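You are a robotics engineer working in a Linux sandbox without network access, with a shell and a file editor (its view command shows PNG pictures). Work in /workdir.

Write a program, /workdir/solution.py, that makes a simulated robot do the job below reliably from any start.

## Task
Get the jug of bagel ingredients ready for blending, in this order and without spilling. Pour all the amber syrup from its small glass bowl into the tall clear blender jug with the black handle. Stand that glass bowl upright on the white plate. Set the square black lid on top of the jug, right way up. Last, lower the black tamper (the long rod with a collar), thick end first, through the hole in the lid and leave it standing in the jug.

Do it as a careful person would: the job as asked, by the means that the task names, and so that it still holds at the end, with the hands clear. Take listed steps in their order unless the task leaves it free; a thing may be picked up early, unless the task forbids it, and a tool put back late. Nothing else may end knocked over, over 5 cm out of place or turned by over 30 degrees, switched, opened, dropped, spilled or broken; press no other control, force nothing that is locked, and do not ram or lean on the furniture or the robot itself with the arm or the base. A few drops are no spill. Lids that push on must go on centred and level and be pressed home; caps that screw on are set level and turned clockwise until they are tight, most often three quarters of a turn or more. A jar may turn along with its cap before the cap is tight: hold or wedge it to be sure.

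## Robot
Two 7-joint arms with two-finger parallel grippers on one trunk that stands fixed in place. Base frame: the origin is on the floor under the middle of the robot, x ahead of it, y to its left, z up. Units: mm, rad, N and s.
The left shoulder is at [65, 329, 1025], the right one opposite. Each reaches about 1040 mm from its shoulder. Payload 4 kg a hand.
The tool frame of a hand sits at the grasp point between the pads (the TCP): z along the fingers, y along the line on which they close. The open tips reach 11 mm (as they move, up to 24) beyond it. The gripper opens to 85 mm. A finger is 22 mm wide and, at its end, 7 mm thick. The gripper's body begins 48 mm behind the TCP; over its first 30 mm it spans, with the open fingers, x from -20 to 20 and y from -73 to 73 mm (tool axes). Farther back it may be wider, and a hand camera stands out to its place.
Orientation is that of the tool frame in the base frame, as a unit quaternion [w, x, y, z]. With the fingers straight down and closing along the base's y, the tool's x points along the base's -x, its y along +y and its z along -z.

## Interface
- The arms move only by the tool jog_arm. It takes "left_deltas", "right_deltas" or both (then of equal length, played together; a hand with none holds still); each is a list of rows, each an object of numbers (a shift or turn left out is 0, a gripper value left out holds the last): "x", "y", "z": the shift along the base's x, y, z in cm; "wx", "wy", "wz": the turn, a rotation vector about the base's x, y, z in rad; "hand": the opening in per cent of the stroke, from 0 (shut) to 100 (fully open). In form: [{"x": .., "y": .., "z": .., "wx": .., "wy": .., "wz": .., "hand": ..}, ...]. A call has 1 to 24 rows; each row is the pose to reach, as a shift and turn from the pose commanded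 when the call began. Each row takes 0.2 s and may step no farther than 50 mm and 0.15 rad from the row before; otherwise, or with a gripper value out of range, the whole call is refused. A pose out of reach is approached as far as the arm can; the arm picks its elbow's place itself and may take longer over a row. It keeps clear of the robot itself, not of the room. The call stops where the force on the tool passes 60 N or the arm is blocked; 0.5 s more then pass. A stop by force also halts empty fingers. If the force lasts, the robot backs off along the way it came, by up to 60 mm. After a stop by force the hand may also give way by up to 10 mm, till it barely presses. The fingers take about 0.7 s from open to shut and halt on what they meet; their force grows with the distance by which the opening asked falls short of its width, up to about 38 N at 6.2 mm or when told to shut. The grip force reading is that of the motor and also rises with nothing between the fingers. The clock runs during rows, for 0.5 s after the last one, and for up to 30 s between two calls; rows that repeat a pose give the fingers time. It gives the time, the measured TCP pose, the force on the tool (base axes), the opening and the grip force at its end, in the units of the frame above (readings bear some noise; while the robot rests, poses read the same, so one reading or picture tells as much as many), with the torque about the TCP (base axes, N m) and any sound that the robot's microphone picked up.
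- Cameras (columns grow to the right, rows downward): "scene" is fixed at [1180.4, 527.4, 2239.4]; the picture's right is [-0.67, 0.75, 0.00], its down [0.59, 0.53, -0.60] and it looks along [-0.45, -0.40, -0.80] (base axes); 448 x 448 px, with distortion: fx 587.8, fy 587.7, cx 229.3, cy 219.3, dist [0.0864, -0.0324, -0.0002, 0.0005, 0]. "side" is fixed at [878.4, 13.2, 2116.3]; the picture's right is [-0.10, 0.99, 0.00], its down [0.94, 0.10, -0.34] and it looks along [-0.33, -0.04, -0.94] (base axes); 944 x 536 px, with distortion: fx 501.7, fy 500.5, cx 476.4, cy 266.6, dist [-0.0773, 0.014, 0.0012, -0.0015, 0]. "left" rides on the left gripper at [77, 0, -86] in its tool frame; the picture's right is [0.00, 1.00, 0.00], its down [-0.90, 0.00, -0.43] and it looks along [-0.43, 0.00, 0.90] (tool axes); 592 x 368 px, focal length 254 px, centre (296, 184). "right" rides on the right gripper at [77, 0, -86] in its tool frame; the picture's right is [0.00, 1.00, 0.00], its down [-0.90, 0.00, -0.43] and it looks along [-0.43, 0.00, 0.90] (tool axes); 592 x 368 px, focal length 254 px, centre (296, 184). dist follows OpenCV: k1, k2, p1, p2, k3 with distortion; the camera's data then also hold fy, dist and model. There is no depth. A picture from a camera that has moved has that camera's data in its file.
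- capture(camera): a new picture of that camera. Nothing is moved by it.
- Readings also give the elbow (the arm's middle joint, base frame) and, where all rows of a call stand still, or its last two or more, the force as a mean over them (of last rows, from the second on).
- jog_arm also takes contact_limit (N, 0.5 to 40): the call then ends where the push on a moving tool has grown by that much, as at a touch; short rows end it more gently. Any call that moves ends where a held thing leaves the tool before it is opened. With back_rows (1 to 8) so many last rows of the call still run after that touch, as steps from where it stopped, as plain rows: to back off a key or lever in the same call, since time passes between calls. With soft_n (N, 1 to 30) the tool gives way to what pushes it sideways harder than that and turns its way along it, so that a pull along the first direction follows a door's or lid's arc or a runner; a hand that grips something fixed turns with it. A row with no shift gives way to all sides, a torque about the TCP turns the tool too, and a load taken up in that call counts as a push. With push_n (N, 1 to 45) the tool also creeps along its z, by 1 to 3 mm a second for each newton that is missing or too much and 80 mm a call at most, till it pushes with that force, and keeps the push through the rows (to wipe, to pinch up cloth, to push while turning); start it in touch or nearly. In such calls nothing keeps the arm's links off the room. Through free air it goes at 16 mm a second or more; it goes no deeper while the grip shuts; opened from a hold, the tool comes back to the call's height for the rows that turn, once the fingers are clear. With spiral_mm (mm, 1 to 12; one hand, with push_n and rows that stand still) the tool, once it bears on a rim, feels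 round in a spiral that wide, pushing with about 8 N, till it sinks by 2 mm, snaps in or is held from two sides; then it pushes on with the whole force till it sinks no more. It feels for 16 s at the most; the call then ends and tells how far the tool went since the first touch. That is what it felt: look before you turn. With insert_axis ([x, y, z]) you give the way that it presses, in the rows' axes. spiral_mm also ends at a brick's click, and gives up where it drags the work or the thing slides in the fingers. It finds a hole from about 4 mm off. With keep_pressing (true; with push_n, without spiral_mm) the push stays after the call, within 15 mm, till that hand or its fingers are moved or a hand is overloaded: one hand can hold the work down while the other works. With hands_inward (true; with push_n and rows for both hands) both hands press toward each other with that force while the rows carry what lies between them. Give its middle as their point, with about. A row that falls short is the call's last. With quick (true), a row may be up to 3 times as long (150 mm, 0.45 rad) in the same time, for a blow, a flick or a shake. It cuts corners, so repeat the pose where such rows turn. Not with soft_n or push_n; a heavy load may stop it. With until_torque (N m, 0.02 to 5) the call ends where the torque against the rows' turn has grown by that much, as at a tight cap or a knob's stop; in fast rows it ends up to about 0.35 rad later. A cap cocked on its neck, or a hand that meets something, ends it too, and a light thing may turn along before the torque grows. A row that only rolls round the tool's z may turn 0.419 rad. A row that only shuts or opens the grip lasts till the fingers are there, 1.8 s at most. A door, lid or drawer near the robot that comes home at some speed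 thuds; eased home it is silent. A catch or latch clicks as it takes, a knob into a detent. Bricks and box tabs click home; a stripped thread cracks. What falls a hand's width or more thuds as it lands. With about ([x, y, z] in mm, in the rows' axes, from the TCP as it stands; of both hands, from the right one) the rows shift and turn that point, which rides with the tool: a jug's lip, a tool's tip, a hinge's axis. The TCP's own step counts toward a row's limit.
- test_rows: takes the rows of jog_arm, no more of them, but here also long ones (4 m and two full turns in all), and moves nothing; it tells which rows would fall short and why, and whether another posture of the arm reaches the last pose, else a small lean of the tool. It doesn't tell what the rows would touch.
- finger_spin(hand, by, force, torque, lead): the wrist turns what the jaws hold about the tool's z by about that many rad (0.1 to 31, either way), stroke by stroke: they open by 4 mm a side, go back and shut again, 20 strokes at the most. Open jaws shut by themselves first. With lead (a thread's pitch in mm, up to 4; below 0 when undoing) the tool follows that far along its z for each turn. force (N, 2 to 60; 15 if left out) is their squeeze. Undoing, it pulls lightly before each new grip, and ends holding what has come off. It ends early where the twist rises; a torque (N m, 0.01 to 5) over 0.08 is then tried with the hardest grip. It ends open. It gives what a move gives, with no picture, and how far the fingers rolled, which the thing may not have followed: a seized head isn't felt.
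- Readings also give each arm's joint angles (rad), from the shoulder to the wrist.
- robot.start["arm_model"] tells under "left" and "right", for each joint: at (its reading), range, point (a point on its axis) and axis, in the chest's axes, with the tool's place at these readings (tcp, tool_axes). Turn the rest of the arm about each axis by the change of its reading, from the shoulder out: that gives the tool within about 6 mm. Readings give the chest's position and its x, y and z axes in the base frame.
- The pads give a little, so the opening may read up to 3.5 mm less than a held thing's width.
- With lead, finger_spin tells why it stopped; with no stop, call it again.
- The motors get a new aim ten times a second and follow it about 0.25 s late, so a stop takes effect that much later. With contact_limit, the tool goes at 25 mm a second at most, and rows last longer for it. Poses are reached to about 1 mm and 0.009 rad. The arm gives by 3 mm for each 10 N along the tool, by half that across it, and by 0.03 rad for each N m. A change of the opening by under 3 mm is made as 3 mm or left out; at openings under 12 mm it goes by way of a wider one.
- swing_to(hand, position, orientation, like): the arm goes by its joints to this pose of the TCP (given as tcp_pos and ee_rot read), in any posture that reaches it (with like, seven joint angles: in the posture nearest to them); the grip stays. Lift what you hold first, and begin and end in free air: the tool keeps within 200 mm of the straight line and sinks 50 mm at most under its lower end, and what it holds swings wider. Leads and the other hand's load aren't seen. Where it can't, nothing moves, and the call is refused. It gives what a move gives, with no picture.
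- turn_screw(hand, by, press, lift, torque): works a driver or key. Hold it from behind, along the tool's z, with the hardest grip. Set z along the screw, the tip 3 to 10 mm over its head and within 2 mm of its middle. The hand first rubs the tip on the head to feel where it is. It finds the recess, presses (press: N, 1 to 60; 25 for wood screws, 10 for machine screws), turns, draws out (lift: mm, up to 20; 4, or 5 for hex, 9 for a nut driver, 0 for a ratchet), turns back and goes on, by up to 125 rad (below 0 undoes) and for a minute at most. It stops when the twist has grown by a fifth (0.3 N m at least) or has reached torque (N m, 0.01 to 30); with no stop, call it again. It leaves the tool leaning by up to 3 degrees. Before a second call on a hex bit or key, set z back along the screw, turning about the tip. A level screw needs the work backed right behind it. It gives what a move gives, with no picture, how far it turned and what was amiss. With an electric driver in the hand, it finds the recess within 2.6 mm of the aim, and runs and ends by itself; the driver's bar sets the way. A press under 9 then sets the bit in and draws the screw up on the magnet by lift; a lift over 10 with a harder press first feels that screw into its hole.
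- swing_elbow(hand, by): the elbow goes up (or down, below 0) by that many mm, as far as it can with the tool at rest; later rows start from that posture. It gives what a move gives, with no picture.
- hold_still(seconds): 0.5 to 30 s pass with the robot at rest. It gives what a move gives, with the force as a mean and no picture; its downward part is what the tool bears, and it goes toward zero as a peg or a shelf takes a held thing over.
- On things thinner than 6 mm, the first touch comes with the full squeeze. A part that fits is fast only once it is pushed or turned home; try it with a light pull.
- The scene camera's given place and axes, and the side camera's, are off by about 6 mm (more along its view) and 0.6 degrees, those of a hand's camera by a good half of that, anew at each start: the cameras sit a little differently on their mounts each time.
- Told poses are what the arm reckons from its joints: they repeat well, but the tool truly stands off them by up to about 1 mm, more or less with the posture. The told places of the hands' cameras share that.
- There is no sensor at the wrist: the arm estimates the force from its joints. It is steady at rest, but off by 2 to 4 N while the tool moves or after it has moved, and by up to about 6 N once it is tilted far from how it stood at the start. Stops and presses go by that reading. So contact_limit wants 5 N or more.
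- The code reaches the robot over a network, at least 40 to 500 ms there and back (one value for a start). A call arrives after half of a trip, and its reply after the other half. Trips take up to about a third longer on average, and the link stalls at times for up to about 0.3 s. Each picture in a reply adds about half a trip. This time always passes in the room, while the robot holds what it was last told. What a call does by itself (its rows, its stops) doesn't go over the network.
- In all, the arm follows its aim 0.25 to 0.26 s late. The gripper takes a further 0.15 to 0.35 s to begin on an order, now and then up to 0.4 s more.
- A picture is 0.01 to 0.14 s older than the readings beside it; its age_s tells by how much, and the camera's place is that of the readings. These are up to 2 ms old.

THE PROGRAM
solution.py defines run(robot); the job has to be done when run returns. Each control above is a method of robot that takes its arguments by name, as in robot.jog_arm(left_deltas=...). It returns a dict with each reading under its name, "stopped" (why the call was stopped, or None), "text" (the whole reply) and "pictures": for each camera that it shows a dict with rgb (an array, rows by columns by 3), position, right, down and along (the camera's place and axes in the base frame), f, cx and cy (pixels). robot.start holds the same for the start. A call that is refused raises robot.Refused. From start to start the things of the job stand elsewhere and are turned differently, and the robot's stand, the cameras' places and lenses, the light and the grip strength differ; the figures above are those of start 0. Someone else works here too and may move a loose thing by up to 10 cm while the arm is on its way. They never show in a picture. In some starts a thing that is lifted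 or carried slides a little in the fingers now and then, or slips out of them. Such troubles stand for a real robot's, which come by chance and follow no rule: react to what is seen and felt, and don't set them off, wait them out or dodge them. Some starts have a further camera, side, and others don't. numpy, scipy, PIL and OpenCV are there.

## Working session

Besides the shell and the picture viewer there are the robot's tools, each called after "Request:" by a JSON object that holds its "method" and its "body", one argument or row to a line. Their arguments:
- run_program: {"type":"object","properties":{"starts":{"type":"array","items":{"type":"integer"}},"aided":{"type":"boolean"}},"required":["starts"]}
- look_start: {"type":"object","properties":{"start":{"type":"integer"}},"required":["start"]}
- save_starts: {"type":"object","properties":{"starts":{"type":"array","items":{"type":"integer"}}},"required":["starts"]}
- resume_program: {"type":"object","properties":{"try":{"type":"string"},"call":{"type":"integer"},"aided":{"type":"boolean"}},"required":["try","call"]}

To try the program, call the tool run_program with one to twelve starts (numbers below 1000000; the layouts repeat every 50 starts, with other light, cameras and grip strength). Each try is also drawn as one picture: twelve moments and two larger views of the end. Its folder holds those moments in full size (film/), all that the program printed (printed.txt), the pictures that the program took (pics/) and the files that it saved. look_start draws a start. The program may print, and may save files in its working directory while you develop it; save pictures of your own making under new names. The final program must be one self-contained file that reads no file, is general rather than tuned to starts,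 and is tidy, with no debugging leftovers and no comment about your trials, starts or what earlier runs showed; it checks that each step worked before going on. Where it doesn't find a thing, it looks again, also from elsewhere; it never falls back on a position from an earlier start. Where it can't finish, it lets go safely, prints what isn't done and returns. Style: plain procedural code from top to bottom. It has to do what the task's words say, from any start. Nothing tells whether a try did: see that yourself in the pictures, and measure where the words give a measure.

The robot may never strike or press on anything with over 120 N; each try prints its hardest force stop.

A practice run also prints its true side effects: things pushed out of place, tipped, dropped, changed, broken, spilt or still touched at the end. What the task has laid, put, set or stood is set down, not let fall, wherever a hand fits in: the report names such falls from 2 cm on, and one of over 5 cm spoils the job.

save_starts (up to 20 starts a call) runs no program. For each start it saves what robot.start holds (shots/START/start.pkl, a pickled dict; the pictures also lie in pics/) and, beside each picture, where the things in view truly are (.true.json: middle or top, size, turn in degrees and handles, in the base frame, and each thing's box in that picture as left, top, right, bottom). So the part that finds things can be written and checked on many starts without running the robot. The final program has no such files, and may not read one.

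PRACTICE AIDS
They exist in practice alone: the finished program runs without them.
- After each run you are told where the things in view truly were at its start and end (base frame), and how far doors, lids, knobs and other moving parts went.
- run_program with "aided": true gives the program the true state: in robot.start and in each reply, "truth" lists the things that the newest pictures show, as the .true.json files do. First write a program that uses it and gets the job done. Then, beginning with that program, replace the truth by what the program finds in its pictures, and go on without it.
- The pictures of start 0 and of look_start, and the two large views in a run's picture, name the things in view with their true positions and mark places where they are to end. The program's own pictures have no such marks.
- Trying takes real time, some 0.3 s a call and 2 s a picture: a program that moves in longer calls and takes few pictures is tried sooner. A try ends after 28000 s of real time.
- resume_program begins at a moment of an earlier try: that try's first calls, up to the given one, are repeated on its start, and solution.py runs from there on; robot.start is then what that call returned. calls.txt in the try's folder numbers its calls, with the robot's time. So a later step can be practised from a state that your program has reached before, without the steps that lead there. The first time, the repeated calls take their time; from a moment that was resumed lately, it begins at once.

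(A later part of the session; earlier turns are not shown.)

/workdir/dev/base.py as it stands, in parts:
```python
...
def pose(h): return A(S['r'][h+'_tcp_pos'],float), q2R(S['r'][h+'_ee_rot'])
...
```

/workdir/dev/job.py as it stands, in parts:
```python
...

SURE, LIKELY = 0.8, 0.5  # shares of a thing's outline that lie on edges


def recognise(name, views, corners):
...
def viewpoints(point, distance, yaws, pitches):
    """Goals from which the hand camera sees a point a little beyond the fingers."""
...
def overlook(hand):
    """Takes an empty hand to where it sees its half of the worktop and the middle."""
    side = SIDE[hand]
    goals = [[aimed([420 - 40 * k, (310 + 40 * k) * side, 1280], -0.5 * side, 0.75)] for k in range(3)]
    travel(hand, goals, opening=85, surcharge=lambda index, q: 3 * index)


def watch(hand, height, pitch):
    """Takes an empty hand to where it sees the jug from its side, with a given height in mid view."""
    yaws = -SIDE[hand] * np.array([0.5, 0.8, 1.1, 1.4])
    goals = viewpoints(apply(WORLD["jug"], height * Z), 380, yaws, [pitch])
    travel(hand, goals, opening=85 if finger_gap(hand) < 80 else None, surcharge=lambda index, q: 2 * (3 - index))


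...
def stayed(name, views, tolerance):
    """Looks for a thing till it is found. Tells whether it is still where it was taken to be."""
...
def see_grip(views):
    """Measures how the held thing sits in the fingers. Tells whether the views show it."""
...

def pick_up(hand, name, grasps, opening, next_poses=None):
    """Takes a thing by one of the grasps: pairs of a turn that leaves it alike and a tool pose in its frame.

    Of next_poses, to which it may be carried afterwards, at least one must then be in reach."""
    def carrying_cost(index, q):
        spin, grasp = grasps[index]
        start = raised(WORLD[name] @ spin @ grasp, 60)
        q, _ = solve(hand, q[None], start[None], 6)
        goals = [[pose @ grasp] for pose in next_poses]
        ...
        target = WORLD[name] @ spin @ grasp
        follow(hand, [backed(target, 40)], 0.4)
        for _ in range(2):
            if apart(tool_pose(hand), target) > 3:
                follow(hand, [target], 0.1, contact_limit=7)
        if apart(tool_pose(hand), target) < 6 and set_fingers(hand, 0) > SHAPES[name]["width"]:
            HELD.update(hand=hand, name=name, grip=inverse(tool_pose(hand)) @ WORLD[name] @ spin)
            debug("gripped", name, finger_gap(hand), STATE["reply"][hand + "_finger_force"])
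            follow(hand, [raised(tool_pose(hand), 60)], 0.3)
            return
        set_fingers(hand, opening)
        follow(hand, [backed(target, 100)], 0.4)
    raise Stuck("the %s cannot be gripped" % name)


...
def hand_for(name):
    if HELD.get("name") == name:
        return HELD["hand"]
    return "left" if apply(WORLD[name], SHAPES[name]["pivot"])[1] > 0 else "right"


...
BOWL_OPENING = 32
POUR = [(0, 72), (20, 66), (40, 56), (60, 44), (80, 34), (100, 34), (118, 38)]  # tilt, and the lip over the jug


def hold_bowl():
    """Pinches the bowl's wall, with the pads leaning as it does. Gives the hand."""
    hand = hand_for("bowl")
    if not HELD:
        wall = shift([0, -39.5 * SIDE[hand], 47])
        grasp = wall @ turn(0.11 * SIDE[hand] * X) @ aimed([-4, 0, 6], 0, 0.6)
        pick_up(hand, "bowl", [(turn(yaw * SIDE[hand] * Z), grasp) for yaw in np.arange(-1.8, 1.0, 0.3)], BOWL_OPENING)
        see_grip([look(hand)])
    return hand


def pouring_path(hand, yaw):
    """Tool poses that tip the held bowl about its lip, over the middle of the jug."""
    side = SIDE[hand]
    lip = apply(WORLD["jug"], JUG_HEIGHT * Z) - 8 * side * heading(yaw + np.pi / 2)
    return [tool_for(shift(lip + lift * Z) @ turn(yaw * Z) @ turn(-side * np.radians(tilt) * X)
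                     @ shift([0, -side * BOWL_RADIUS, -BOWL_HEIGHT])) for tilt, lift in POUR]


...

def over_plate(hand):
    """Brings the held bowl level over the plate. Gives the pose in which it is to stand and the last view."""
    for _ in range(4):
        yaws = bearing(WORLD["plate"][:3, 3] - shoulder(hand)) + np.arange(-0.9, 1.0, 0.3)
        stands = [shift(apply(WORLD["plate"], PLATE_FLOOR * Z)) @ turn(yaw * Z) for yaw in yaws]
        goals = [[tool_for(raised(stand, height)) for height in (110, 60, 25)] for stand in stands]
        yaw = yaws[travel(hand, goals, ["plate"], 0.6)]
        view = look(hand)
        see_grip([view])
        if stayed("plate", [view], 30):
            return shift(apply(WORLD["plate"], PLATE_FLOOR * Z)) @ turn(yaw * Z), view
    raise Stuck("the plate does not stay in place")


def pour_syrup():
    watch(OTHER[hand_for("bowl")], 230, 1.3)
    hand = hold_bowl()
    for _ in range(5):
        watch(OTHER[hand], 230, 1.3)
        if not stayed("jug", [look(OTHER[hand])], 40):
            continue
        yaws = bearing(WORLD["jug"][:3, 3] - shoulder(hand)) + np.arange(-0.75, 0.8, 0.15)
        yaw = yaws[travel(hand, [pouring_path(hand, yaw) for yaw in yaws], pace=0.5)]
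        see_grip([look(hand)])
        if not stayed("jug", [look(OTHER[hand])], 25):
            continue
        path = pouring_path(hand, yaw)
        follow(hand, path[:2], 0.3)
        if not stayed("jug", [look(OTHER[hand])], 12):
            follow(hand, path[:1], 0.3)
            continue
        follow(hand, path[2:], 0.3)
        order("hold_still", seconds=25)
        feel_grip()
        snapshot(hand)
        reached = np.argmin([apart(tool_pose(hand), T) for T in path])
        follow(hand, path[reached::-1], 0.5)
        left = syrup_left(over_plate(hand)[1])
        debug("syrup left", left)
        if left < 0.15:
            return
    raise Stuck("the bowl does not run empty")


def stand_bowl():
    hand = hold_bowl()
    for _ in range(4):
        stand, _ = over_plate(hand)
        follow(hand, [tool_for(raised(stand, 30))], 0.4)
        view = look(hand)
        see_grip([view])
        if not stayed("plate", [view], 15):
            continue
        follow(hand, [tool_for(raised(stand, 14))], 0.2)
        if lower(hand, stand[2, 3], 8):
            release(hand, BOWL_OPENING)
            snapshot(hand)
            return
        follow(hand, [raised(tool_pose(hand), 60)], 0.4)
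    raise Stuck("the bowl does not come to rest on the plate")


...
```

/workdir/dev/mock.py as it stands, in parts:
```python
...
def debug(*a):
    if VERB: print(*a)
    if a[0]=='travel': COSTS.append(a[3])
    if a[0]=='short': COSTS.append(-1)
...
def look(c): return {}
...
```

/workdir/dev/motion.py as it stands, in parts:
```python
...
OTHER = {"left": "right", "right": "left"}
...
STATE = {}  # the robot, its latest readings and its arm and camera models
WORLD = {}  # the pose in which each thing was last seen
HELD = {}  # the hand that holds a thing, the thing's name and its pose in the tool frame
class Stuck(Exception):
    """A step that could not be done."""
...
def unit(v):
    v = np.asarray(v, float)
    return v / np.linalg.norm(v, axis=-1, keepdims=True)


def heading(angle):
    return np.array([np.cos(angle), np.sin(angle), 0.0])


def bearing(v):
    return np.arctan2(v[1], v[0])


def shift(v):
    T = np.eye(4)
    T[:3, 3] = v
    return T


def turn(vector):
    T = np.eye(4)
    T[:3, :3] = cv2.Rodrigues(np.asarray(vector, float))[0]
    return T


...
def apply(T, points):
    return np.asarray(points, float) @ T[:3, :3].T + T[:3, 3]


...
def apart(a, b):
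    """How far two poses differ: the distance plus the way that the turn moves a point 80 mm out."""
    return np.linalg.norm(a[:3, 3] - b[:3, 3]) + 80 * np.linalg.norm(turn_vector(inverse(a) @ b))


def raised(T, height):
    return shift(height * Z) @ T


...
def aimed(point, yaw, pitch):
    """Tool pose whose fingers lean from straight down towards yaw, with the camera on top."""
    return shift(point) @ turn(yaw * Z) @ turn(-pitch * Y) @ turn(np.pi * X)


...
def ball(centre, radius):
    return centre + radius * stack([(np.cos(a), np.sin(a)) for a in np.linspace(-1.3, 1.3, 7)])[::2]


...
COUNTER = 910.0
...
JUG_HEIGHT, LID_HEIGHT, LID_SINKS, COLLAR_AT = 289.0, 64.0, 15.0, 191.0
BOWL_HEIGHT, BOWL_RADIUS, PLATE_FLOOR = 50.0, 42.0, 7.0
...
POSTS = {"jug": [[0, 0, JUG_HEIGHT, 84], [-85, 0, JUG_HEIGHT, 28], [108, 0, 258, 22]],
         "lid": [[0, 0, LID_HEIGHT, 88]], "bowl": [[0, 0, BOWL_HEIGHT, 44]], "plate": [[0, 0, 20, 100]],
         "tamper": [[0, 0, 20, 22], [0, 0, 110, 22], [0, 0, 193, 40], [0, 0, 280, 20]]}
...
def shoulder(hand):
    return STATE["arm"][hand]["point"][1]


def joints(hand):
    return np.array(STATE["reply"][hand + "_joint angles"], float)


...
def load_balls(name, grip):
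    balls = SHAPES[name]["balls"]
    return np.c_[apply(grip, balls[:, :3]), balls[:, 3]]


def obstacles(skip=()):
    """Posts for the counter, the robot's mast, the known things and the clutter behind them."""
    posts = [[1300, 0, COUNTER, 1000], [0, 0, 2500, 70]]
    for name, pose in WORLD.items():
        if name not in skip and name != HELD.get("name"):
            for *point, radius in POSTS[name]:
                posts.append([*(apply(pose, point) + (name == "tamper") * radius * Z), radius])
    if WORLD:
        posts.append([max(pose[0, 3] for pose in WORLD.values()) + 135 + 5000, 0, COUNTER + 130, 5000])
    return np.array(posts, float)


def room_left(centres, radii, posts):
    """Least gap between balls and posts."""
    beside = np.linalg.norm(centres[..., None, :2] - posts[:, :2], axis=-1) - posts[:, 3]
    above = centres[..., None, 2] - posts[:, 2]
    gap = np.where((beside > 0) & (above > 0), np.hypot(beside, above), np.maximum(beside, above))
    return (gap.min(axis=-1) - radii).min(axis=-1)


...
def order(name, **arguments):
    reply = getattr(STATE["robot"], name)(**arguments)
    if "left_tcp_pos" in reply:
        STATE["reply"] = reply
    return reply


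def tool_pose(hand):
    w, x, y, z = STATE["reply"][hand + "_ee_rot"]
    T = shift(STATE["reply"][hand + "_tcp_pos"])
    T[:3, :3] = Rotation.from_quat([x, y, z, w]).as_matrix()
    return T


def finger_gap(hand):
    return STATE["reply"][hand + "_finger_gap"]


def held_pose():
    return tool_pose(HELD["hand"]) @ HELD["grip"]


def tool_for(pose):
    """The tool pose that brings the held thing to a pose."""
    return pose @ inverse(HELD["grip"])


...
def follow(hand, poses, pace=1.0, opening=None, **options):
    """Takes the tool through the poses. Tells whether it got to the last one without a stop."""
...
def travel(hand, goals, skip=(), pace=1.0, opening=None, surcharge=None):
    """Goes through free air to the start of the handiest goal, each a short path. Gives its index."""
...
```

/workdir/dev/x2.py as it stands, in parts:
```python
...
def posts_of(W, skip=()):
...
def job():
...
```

```bash
cd /workdir && python - <<'EOF'
s=open('dev/job.py').read()
s=s.replace('''POUR = [(0, 72), (20, 66), (40, 56), (60, 44), (80, 34), (100, 34), (118, 38)]  # tilt, and the lip over the jug
''','''# Tilts of the bowl in degrees, each with the place of its lip: beside and above the middle of the jug's mouth.
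POUR = [(8, 36, 72), (22, 18, 66), (40, -2, 56), (60, -8, 44), (80, -8, 36), (100, -8, 34), (118, -8, 38)]
''')
s=s.replace('''    lip = apply(WORLD["jug"], JUG_HEIGHT * Z) - 8 * side * heading(yaw + np.pi / 2)
    return [tool_for(shift(lip + lift * Z) @ turn(yaw * Z) @ turn(-side * np.radians(tilt) * X)
                     @ shift([0, -side * BOWL_RADIUS, -BOWL_HEIGHT])) for tilt, lift in POUR]
''','''    mouth = shift(apply(WORLD["jug"], JUG_HEIGHT * Z)) @ turn(yaw * Z)
    return [tool_for(mouth @ shift([0, side * beside, above]) @ turn(-side * np.radians(tilt) * X)
                     @ shift([0, -side * BOWL_RADIUS, -BOWL_HEIGHT])) for tilt, beside, above in POUR]
''')
s=s.replace("aimed([-4, 0, 6], 0, 0.6)","aimed([-5, 0, 5], 0, 0.75)")
s=s.replace('''    goals = viewpoints(apply(WORLD["jug"], height * Z), 380, yaws, [pitch])
    travel(hand, goals, opening=85 if finger_gap(hand) < 80 else None, surcharge=lambda index, q: 2 * (3 - index))
''','''    goals = viewpoints(apply(WORLD["jug"], height * Z), 380, yaws, [pitch, pitch + 0.15])
    if finger_gap(hand) < 80 or min(apart(tool_pose(hand), goal[0]) for goal in goals) > 25:
        travel(hand, goals, opening=85, surcharge=lambda index, q: 1.5 * (3 - index // 2) + index % 2)
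''')
s=s.replace('''    travel(hand, goals, opening=85, surcharge=lambda index, q: 3 * index)
''','''    travel(hand, goals, opening=85, surcharge=lambda index, q: 3 * index)
    if np.abs(joints(hand) - EASY_POSTURE).max() > 0.9:
        try:
            order("swing_to", hand=hand, position=STATE["reply"][hand + "_tcp_pos"],
                  orientation=STATE["reply"][hand + "_ee_rot"], like=EASY_POSTURE)
            debug("swung", hand, joints(hand))
        except STATE["robot"].Refused:
            pass
''')
s=s.replace('''    """Takes an empty hand to where it sees its half of the worktop and the middle."""''','''    """Takes an empty hand to where it sees its half of the worktop, in a posture far from all joint ends."""''')
s=s.replace('''SURE, LIKELY = 0.8, 0.5  # shares of a thing's outline that lie on edges
''','''SURE, LIKELY = 0.8, 0.5  # shares of a thing's outline that lie on edges
EASY_POSTURE = [-0.3, -0.27, 0.05, 1.6, -0.55, 1.35, 0.9]
''')
old=s[s.index("def over_plate"):s.index("def pour_syrup")]
new='''def over_plate(hand):
    """Brings the held bowl level over the plate. Gives its pose to be, in the plate's frame, and a view."""
    for _ in range(4):
        towards = bearing(WORLD["plate"][:3, 3] - shoulder(hand))
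        spots = [0 * X] + [-26 * heading(towards + angle) for angle in (0, 1.6, -1.6)]
        stands = [shift(spot + PLATE_FLOOR * Z) @ turn(yaw * Z) for spot in spots
                  for yaw in towards + np.arange(-0.9, 1.3, 0.3)]
        goals = [[tool_for(raised(WORLD["plate"] @ stand, height)) for height in (100, 60, 25)] for stand in stands]
        stand = stands[travel(hand, goals, ["plate"], 0.6, surcharge=lambda index, q: 8 * stands[index][:2, 3].any())]
        view = look(hand)
        see_grip([view])
        if stayed("plate", [view], 30):
            return stand, view
    raise Stuck("the plate does not stay in place")


'''
s=s.replace(old,new)
s=s.replace('''        follow(hand, [tool_for(raised(stand, 30))], 0.4)
''','''        follow(hand, [tool_for(raised(WORLD["plate"] @ stand, 35))], 0.4)
''')
s=s.replace('''        follow(hand, [tool_for(raised(stand, 14))], 0.2)
''','''        stand = WORLD["plate"] @ stand
        follow(hand, [tool_for(raised(stand, 14))], 0.2)
''')
s=s.replace('''            follow(hand, [raised(tool_pose(hand), 60)], 0.3)
            return
''','''            lift_clear(hand)
            return
''')
s=s.replace('''def pick_up(hand, name,''','''def lift_clear(hand):
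    """Lifts the held thing, and takes it away from the jug where that stands close by."""
    balls = load_balls(HELD["name"], held_pose())
    gaps = [room_left(ball[None, :3], ball[3], posts_of("jug")) for ball in balls]
    away = unit((balls[np.argmin(gaps), :3] - WORLD["jug"][:3, 3]) * [1, 1, 0] + 1e-6)
    aside = np.clip(35 - min(gaps), 0, 70) if held_pose()[2, 3] < COUNTER + 150 else 0
    start = tool_pose(hand)
    follow(hand, [raised(start, 12), shift(aside * away) @ raised(start, 25), shift(aside * away) @ raised(start, 60)], 0.3)


def pick_up(hand, name,''')
s=s.replace("watch(OTHER[hand_for(\"bowl\")], 230, 1.3)","watch(OTHER[hand_for(\"bowl\")], 210, 1.3)").replace("watch(OTHER[hand], 230, 1.3)","watch(OTHER[hand], 210, 1.3)")
open('dev/job.py','w').write(s)
s=open('dev/motion.py').read()
old=s[s.index("def obstacles"):s.index("def room_left")]
new='''def posts_of(name):
    return np.array([[*(apply(WORLD[name], point) + (name == "tamper") * radius * Z), radius]
                     for *point, radius in POSTS[name]])


def obstacles(skip=()):
    """Posts for the counter, the robot's mast, the known things and the clutter behind them."""
    posts = [[1300, 0, COUNTER, 1000], [0, 0, 2500, 70]]
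    for name in WORLD:
        if name not in skip and name != HELD.get("name"):
            posts.extend(posts_of(name))
    if WORLD:
        posts.append([max(pose[0, 3] for pose in WORLD.values()) + 135 + 5000, 0, COUNTER + 130, 5000])
    return np.array(posts, float)


'''
s=s.replace(old,new)
open('dev/motion.py','w').write(s)
EOF
cat > dev/mk.sh <<'EOF'
export OMP_NUM_THREADS=1 OPENBLAS_NUM_THREADS=1; (python dev/mock.py "range(0,160,2)" > /tmp/o1 2>&1 & python dev/mock.py "range(1,160,2)" > /tmp/o2 2>&1; wait); cat /tmp/o1 /tmp/o2 | paste - - | sed 's/  */ /g; s/ 2 2 1 2 2 1//; s/Not done: //; s/, .*(/ (/' | cut -c1-150 | awk '!/Done.*margin 0.[2-9]/ && !/Done.*margin 0.1[0-9]/'; grep -c Done /tmp/o1 /tmp/o2
EOF
bash dev/mk.sh
```

```text
38 Done.	 4s sim 119 margin 0.04@10:j1 3 2 9 7 3 1 11 6 0 4 6 3
39 Done.	 4s sim 117 margin 0.04@8:j6 2 2 10 6 3 1 19 15 0 5 2 4
(tamper)151 Done.	 4s sim 117 margin 0.00@10:j4 3 2 10 6 3 1 8 6 0 3 -1 3 3
/tmp/o1:80
/tmp/o2:80
```

```bash
cd /workdir; ls; ls dev; wc -l dev/*.py; cat dev/motion.py
```

```text
dev
mont.py
old
pics
runs
shots
show.py
solution.py
start0
tab.py
v
aid.py
base.py
cal.py
dbg.py
e1.py
e2.py
fitjug.py
fitshape.py
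job.py
kin.py
lab.py
mk.sh
mock.py
motion.py
shapes.py
t1.py
t2.py
t3.py
t4.py
t5.py
ts.py
vision.py
x1.py
x2.py
   147 dev/aid.py
    56 dev/base.py
    57 dev/cal.py
    26 dev/dbg.py
    31 dev/e1.py
    51 dev/e2.py
    18 dev/fitjug.py
    54 dev/fitshape.py
   507 dev/job.py
    33 dev/kin.py
    72 dev/lab.py
    69 dev/mock.py
   424 dev/motion.py
    48 dev/shapes.py
     8 dev/t1.py
    19 dev/t2.py
    20 dev/t3.py
    14 dev/t4.py
    15 dev/t5.py
    11 dev/ts.py
   314 dev/vision.py
    16 dev/x1.py
    62 dev/x2.py
  2072 total
"""Pours the syrup into the blender jug, stands its bowl on the plate, and fits the lid and the tamper.

Things are found by fitting their outlines to the pictures of the hand cameras. One hand works while
the other watches the jug. Lengths are in mm, angles in rad, and poses are 4 x 4 matrices in the base frame.
"""
import cv2
import numpy as np
from scipy.optimize import least_squares
from scipy.spatial.transform import Rotation

X, Y, Z = np.eye(3)
SIDE = {"left": 1.0, "right": -1.0}
OTHER = {"left": "right", "right": "left"}
CAMERA_AT = np.array([77.0, 0.0, -86.0])

STATE = {}  # the robot, its latest readings and its arm and camera models
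WORLD = {}  # the pose in which each thing was last seen
HELD = {}  # the hand that holds a thing, the thing's name and its pose in the tool frame


class Stuck(Exception):
    """A step that could not be done."""


class Slipped(Stuck):
    """The held thing has left the fingers."""


# ---------------------------------------------------------------- geometry

def unit(v):
    v = np.asarray(v, float)
    return v / np.linalg.norm(v, axis=-1, keepdims=True)


def heading(angle):
    return np.array([np.cos(angle), np.sin(angle), 0.0])


def bearing(v):
    return np.arctan2(v[1], v[0])


def shift(v):
    T = np.eye(4)
    T[:3, 3] = v
    return T


def turn(vector):
    T = np.eye(4)
    T[:3, :3] = cv2.Rodrigues(np.asarray(vector, float))[0]
    return T


def turn_vector(T):
    return Rotation.from_matrix(T[..., :3, :3]).as_rotvec()


def apply(T, points):
    return np.asarray(points, float) @ T[:3, :3].T + T[:3, 3]


def inverse(T):
    return np.linalg.inv(T)


def tilt_of(T):
    return np.arccos(np.clip(T[2, 2], -1, 1))


def apart(a, b):
    """How far two poses differ: the distance plus the way that the turn moves a point 80 mm out."""
    return np.linalg.norm(a[:3, 3] - b[:3, 3]) + 80 * np.linalg.norm(turn_vector(inverse(a) @ b))


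def raised(T, height):
    return shift(height * Z) @ T


def backed(T, distance):
    return T @ shift(-distance * Z)


def aimed(point, yaw, pitch):
    """Tool pose whose fingers lean from straight down towards yaw, with the camera on top."""
    return shift(point) @ turn(yaw * Z) @ turn(-pitch * Y) @ turn(np.pi * X)


def sweep(a, b, count, via=()):
    """Poses from a (left out) to b that turn evenly while they pass through the points via."""
    points = np.array([a[:3, 3], *via, b[:3, 3]])
    run = np.r_[0, np.cumsum(np.linalg.norm(np.diff(points, axis=0), axis=1) + 1e-3)]
    parts = np.arange(1, count + 1) / count
    poses = np.tile(np.eye(4), (count, 1, 1))
    poses[:, :3, :3] = Rotation.from_rotvec(parts[:, None] * turn_vector(b @ inverse(a))).as_matrix() @ a[:3, :3]
    poses[:, :3, 3] = np.transpose([np.interp(parts * run[-1], run, points[:, k]) for k in range(3)])
    return list(poses)


def ring(radius, z, power=2.0, count=40):
    """Points on a level circle or, with a higher power, on a rounded square."""
    a = np.arange(count) * 2 * np.pi / count
    c, s = np.cos(a), np.sin(a)
    r = radius / (np.abs(c) ** power + np.abs(s) ** power) ** (1 / power)
    return np.c_[r * c, r * s, np.full(count, float(z))]


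def stack(profile, power=2.0):
    return np.concatenate([ring(radius, z, power) for radius, z in profile])


def block(xs, ys, zs):
    return np.array([[x, y, z] for x in xs for y in ys for z in zs], float)


def ball(centre, radius):
    return centre + radius * stack([(np.cos(a), np.sin(a)) for a in np.linspace(-1.3, 1.3, 7)])[::2]


# ---------------------------------------------------------------- the things

COUNTER = 910.0
WORKTOP = np.array([[380.0, -675.0], [980.0, 675.0]])
JUG_HEIGHT, LID_HEIGHT, LID_SINKS, COLLAR_AT = 289.0, 64.0, 15.0, 191.0
BOWL_HEIGHT, BOWL_RADIUS, PLATE_FLOOR = 50.0, 42.0, 7.0
CORNERWISE = turn(np.pi / 4 * Z)
HANDLE = [ball([r, 0, z], radius) for r, z, radius in
          ((83.4, 238.6, 19.2), (108.6, 228.7, 16.4), (111.9, 208.2, 14.5), (106.2, 126, 14.8), (99.2, 100, 12))]
JUG_GLASS = np.r_[apply(CORNERWISE, stack([(53, 42), (69, JUG_HEIGHT)], 4.5)), ring(15, JUG_HEIGHT) - 97 * X]
FIXED = 1e-6

# Each thing in its own frame. bodies: convex parts that make its outline. screen: what hides its far
# parts. look: its colour. rest and yaws: its poses on the worktop. resting and loose: how far a fit may
# shift and turn it about pivot, on the worktop and off it. balls: its bulk. width: the least grip on it.
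SHAPES = {
    "jug": {
        "bodies": [apply(CORNERWISE, stack([(57.6, 0), (57.5, 28), (50.3, 41)], 6.2))]
        + [np.r_[a, b] for a, b in zip(HANDLE, HANDLE[1:])],
        "screen": apply(CORNERWISE, stack([(53, 44), (60, 140), (62, 200)], 4.5)),
        "look": "dark", "rest": np.eye(4), "yaws": np.radians(np.arange(0, 360, 12)),
        "pivot": [0, 0, 0], "resting": [15, 15, 1, 0.002, 0.002, 0.2]},
    "lid": {
        "bodies": [stack([(66.9, 25), (64.2, 59), (60.9, LID_HEIGHT)], 4.1), stack([(56.9, 0), (57.4, 25)], 3.9)]
        + [block((s * a, s * 85.5), (-26.5, 26.5), (z, 54)) for s in (1, -1) for a, z in ((60, 48), (79.6, 24))],
        "look": "dark", "rest": np.eye(4), "yaws": np.radians(np.arange(0, 180, 15)),
        "pivot": [0, 0, 50], "resting": [15, 15, 1, 0.004, 0.004, 0.2], "loose": [8, 8, 8, 0.1, 0.1, 0.1],
        "balls": np.c_[np.r_[block((-33, 33), (-33, 33), [34]), block((-55, 55), [0], [34])], np.full(6, 38)],
        "width": 15},
    "tamper": {
        "bodies": [stack([(7.9, 0), (14.2, 6), (17.4, 15), (19.6, COLLAR_AT)]),
                   stack([(39.6, COLLAR_AT), (39.6, 195.6)]), stack([(12.7, 195.6), (14.6, 260)]),
                   stack([(14.6, 260), (16.3, 279.4), (13.5, 290), (8.4, 295)])],
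        "look": "dark", "rest": shift(34 * Z) @ turn((np.pi / 2 - 0.124) * Y) @ shift(-147.5 * Z),
        "yaws": np.radians(np.arange(0, 360, 10)),
        "pivot": [0, 0, 205], "resting": [1, 15, 15, 0.2, 0.005, FIXED], "loose": [6, 6, 8, 0.1, 0.1, FIXED],
        "balls": np.c_[block([0], [0], (18, 55, 95, 135, 193, 275)), (20, 20, 22, 22, 40, 20)],
        "width": 15},
    "bowl": {
        "bodies": [stack([(22, 4), (30, 16)])], "rim": ring(40.5, BOWL_HEIGHT - 1, count=72),
        "look": "amber", "rest": np.eye(4), "yaws": [0],
        "pivot": [0, 0, 47], "resting": [15, 15, 1, FIXED, FIXED, FIXED], "loose": [4, 3, 4, 0.06, 0.12, FIXED],
        "balls": np.array([[0, 0, 38, 46]]), "width": 2.5},
    "plate": {
        "bodies": [stack([(99, 19)])], "look": "white", "rest": np.eye(4), "yaws": [0],
        "pivot": [0, 0, 0], "resting": [15, 15, 1, FIXED, FIXED, FIXED]},
}

# Upright posts (x, y, z of the top, radius) in each thing's frame that the arms keep clear of.
POSTS = {"jug": [[0, 0, JUG_HEIGHT, 84], [-85, 0, JUG_HEIGHT, 28], [108, 0, 258, 22]],
         "lid": [[0, 0, LID_HEIGHT, 88]], "bowl": [[0, 0, BOWL_HEIGHT, 44]], "plate": [[0, 0, 20, 100]],
         "tamper": [[0, 0, 20, 22], [0, 0, 110, 22], [0, 0, 193, 40], [0, 0, 280, 20]]}


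# ---------------------------------------------------------------- arm model and path checks

# Balls (x, y, z, radius) in the tool frame that cover the wrist, camera and gripper.
HAND_BALLS = np.array([
    [0, 0, -300, 52], [0, 0, -245, 50], [0, 0, -195, 46], [0, 0, -150, 44], [0, 0, -110, 42],
    [62, 25, -125, 34], [62, -25, -125, 34], [72, 0, -100, 26],
    [0, 45, -65, 26], [0, -45, -65, 26], [0, 42, -30, 20], [0, -42, -30, 20],
    [0, 0, 8, 14]], float)
UNUSABLE = 100.0


def arm_model(start, hand):
    told = start["arm_model"][hand]
    origin, axes = np.array(start["chest position"]), np.array(start["chest axes"])
    axis = unit(np.array(told["axis"]) @ axes)
    tool = shift(origin + np.array(told["tcp"]) @ axes)
    tool[:3, :3] = Rotation.from_matrix((np.array(told["tool_axes"]) @ axes).T).as_matrix()
    return {"at": np.array(told["at"]), "range": np.array(told["range"]), "axis": axis, "tool": tool,
            "point": origin + np.array(told["point"]) @ axes,
            "skew": np.cross(np.eye(3)[None], axis[:, None])}


def shoulder(hand):
    return STATE["arm"][hand]["point"][1]


def joints(hand):
    return np.array(STATE["reply"][hand + "_joint angles"], float)


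def forward(hand, q):
    """Tool poses, joint points and joint axes for a batch of postures."""
    arm = STATE["arm"][hand]
    T = np.tile(np.eye(4), (len(q), 1, 1))
    points, axes = np.zeros((2, len(q), 7, 3))
    for i in range(7):
        points[:, i] = T[:, :3, :3] @ arm["point"][i] + T[:, :3, 3]
        axes[:, i] = T[:, :3, :3] @ arm["axis"][i]
        a, K = (q[:, i] - arm["at"][i])[:, None, None], arm["skew"][i]
        T[:, :3, :3] = T[:, :3, :3] @ (np.eye(3) + np.sin(a) * K + (1 - np.cos(a)) * (K @ K))
        T[:, :3, 3] = points[:, i] - T[:, :3, :3] @ arm["point"][i]
    return T @ arm["tool"], points, axes


def solve(hand, q, goals, rounds):
    """Moves a batch of postures to tool poses, shunning joint ends. Gives postures and misses."""
    low, high = STATE["arm"][hand]["range"].T
    for k in range(rounds + 1):
        T, points, axes = forward(hand, q)
        error = np.c_[(goals[:, :3, 3] - T[:, :3, 3]) / 300,
                      turn_vector(goals[:, :3, :3] @ T[:, :3, :3].transpose(0, 2, 1))]
        if k == rounds:
            return q, 300 * np.linalg.norm(error, axis=1)
        Jt = np.concatenate([np.cross(axes, T[:, None, :3, 3] - points) / 300, axes], axis=2)
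        J = Jt.transpose(0, 2, 1)
        drift = 0.2 * (k < rounds - 1) * (np.exp((low - q) / 0.25) - np.exp((q - high) / 0.25))
        rest = np.linalg.solve(J @ Jt + 1e-3 * np.eye(6), error[..., None] - J @ drift[..., None])
        dq = drift + (Jt @ rest)[..., 0]
        q = np.clip(q + dq / np.maximum(1, np.abs(dq).max(axis=1) / 0.4)[:, None], low, high)


def arm_balls(hand, q, load=None):
    """Centres and radii of balls that cover the arm, its hand and the balls of a load."""
    T, points, _ = forward(hand, q)
    carried = HAND_BALLS if load is None else np.r_[HAND_BALLS, load]
    links = [points[:, a] + s * (points[:, b] - points[:, a])
             for a, b in ((1, 3), (3, 5)) for s in (0.2, 0.4, 0.6, 0.8, 1.0)]
    centres = np.concatenate([np.stack(links, axis=1),
                              carried[:, :3] @ T[:, :3, :3].transpose(0, 2, 1) + T[:, None, :3, 3]], axis=1)
    return centres, np.r_[np.full(len(links), 52.0), carried[:, 3]]


def load_balls(name, grip):
    balls = SHAPES[name]["balls"]
    return np.c_[apply(grip, balls[:, :3]), balls[:, 3]]


def posts_of(name):
    return np.array([[*(apply(WORLD[name], point) + (name == "tamper") * radius * Z), radius]
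                     for *point, radius in POSTS[name]])


def obstacles(skip=()):
    """Posts for the counter, the robot's mast, the known things and the clutter behind them."""
    posts = [[1300, 0, COUNTER, 1000], [0, 0, 2500, 70]]
    for name in WORLD:
        if name not in skip and name != HELD.get("name"):
            posts.extend(posts_of(name))
    if WORLD:
        posts.append([max(pose[0, 3] for pose in WORLD.values()) + 135 + 5000, 0, COUNTER + 130, 5000])
    return np.array(posts, float)


def room_left(centres, radii, posts):
    """Least gap between balls and posts."""
    beside = np.linalg.norm(centres[..., None, :2] - posts[:, :2], axis=-1) - posts[:, 3]
    above = centres[..., None, 2] - posts[:, 2]
    gap = np.where((beside > 0) & (above > 0), np.hypot(beside, above), np.maximum(beside, above))
    return (gap.min(axis=-1) - radii).min(axis=-1)


def rate_paths(hand, paths, q, posts, load=None):
    """Plays paths of equal length on the arm model, from posture q. Gives their costs and last postures."""
    paths = np.array(paths)
    low, high = STATE["arm"][hand]["range"].T
    others, other_radii = arm_balls(OTHER[hand], joints(OTHER[hand])[None])

    def clearance(postures):
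        centres, radii = arm_balls(hand, postures, load)
        between = np.linalg.norm(centres[:, 4:, None] - others[0, 4:], axis=-1) - other_radii[4:] - radii[4:, None]
        return np.minimum(room_left(centres, radii, posts), between.min(axis=(1, 2)) - 30)

    least_gap = min(6, clearance(q[None])[0] - 3)
    least_margin = min(0.03, np.minimum(q - low, high - q).min() - 0.02)
    q = np.tile(q, (len(paths), 1))
    cost, faults = np.zeros((2, len(paths)))
    peaks = np.zeros((2, len(paths)))
    for k in range(paths.shape[1]):
        before = q
        q, miss = solve(hand, q, paths[:, k], 4)
        gap, margin = clearance(q), np.minimum(q - low, high - q).min(axis=1)
        bend = np.minimum(np.abs(q[:, 5]), q[:, 3] - 0.15)
        strains = np.array([60 * np.clip(1 - margin / 0.35, 0, 1) ** 2 + 20 * np.clip(1 - bend / 0.4, 0, 1) ** 2,
                            60 * np.clip(1 - gap / 45, 0, 1) ** 2])
        faults += (miss > 4) | (gap < least_gap) | (margin < least_margin)
        cost += np.linalg.norm(q - before, axis=1) + 0.5 * strains.sum(axis=0) / paths.shape[1]
        peaks = np.maximum(peaks, strains * (k > 1))
    return np.minimum(cost + 0.2 * peaks.sum(axis=0), UNUSABLE - 1) + UNUSABLE * (faults > 0), q


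def ways_between(hand, start, goal):
    """Some free-air paths of the tool from start to goal."""
    a, b = start[:3, 3], goal[:3, 3]
    aside, top = shoulder(hand) + [340, 30 * SIDE[hand], 200], max(a[2], b[2])
    vias = [[], [np.r_[a[:2], top], np.r_[b[:2], top]], [np.r_[a[:2], top + 60], np.r_[b[:2], top + 60]],
            [a - 90 * start[:3, 2], b - 90 * goal[:3, 2]], [(a + b) / 4 + aside / 2], [aside],
            [np.r_[(a[:2] + aside[:2]) / 2, top + 10]], [np.r_[(b[:2] + aside[:2]) / 2, top + 10]]]
    lower = min(a, b, key=lambda point: point[2])
    for step in (90 * Y, 150 * Y - 60 * X):
        out = lower + step * [1, SIDE[hand], 1] + 20 * Z
        vias.append([out, np.r_[out[:2], top + 10]][::1 if lower is a else -1])
    return [sweep(start, goal, 24, via) for via in vias]


def plan(hand, start, q, goals, posts, load=None):
    """The best way to each goal, itself a short path. Gives the ways, their costs and the last postures."""
    ways = np.array([ways_between(hand, start, goal[0]) for goal in goals])
    paths = [[*way, *goal[1:]] for options, goal in zip(ways, goals) for way in options]
    cost, q = rate_paths(hand, paths, q, posts, load)
    cost, q = cost.reshape(len(goals), -1), q.reshape(len(goals), -1, 7)
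    best = np.arange(len(goals)), cost.argmin(axis=1)
    return ways[best], cost[best], q[best]


# ---------------------------------------------------------------- moving

def order(name, **arguments):
    reply = getattr(STATE["robot"], name)(**arguments)
    if "left_tcp_pos" in reply:
        STATE["reply"] = reply
    return reply


def tool_pose(hand):
    w, x, y, z = STATE["reply"][hand + "_ee_rot"]
    T = shift(STATE["reply"][hand + "_tcp_pos"])
    T[:3, :3] = Rotation.from_quat([x, y, z, w]).as_matrix()
    return T


def finger_gap(hand):
    return STATE["reply"][hand + "_finger_gap"]


def held_pose():
    return tool_pose(HELD["hand"]) @ HELD["grip"]


def tool_for(pose):
    """The tool pose that brings the held thing to a pose."""
    return pose @ inverse(HELD["grip"])


def feel_grip():
    if HELD and finger_gap(HELD["hand"]) < SHAPES[HELD["name"]]["width"]:
        raise Slipped("the %s slipped out of the fingers" % HELD["name"])


def next_rows(poses, pace):
    """Cuts the poses of up to 24 rows, eased at both ends, from a path. Gives them and the rest of the path."""
    poses = np.array(poses)
    moves = np.linalg.norm(np.diff(poses[:, :3, 3], axis=0), axis=1) / 44
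    turns = np.linalg.norm(turn_vector(poses[1:, :3, :3] @ poses[:-1, :3, :3].transpose(0, 2, 1)), axis=1) / 0.13
    run = np.r_[0, np.cumsum(np.maximum(moves, turns) / pace + 1e-6)]
    calls = np.ceil(run[-1] / 22)
    length = run[-1] / calls
    count = int(np.ceil(length)) + (2 if length > 1 else 0)
    steps = np.minimum(1, np.minimum(np.arange(count) + 0.5, count - np.arange(count) - 0.5) / 2)
    cut = []
    for s in length * np.cumsum(steps) / steps.sum():
        i = min(np.searchsorted(run, s, side="right") - 1, len(poses) - 2)
        part = (s - run[i]) / (run[i + 1] - run[i])
        T = turn(part * turn_vector(poses[i + 1] @ inverse(poses[i]))) @ poses[i]
        T[:3, 3] = poses[i, :3, 3] + part * (poses[i + 1, :3, 3] - poses[i, :3, 3])
        cut.append(T)
    return cut, list(poses[i + 1:]) if calls > 1 else []


def follow(hand, poses, pace=1.0, opening=None, **options):
    """Takes the tool through the poses. Tells whether it got to the last one without a stop."""
    poses = list(poses)
    while poses:
        origin = tool_pose(hand)
        cut, poses = next_rows([origin] + poses, pace)
        rows = [dict(zip(("x", "y", "z", "wx", "wy", "wz"),
                         np.r_[(T[:3, 3] - origin[:3, 3]) / 10, turn_vector(T @ inverse(origin))].tolist()))
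                for T in cut]
        if opening is not None:
            rows[0]["hand"] = opening / 0.85
        stopped = order("jog_arm", **{hand + "_deltas": rows}, **options)["stopped"]
        if stopped and HELD:
            order("hold_still", seconds=0.6)
        feel_grip()
        if stopped or apart(cut[-1], tool_pose(hand)) > 9:
            debug("short", hand, stopped, (inverse(cut[-1]) @ tool_pose(hand))[:3, 3])
            return False
    return True


def set_fingers(hand, opening):
    order("jog_arm", **{hand + "_deltas": [{"hand": opening / 0.85}] * 4})
    return finger_gap(hand)


def travel(hand, goals, skip=(), pace=1.0, opening=None, surcharge=None):
    """Goes through free air to the start of the handiest goal, each a short path. Gives its index."""
    load = load_balls(HELD["name"], HELD["grip"]) if HELD.get("hand") == hand else None
    shunned = np.zeros(len(goals))
    for _ in range(4):
        ways, cost, q = plan(hand, tool_pose(hand), joints(hand), goals, obstacles(skip), load)
        if surcharge:
            cost = cost + [surcharge(i, q[i]) if cost[i] < UNUSABLE else 0 for i in range(len(goals))]
        best = np.argmin(cost + shunned)
        debug("travel", hand, best, cost[best].round(1), (cost < UNUSABLE).sum(), len(cost), goals[best][0][:3, 3])
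        if cost[best] >= UNUSABLE:
            break
        if apart(tool_pose(hand), goals[best][0]) < 3 and opening is None or follow(hand, ways[best], pace, opening):
            return best
        shunned[best] += 10
    raise Stuck("the %s arm finds no clear way" % hand)
```

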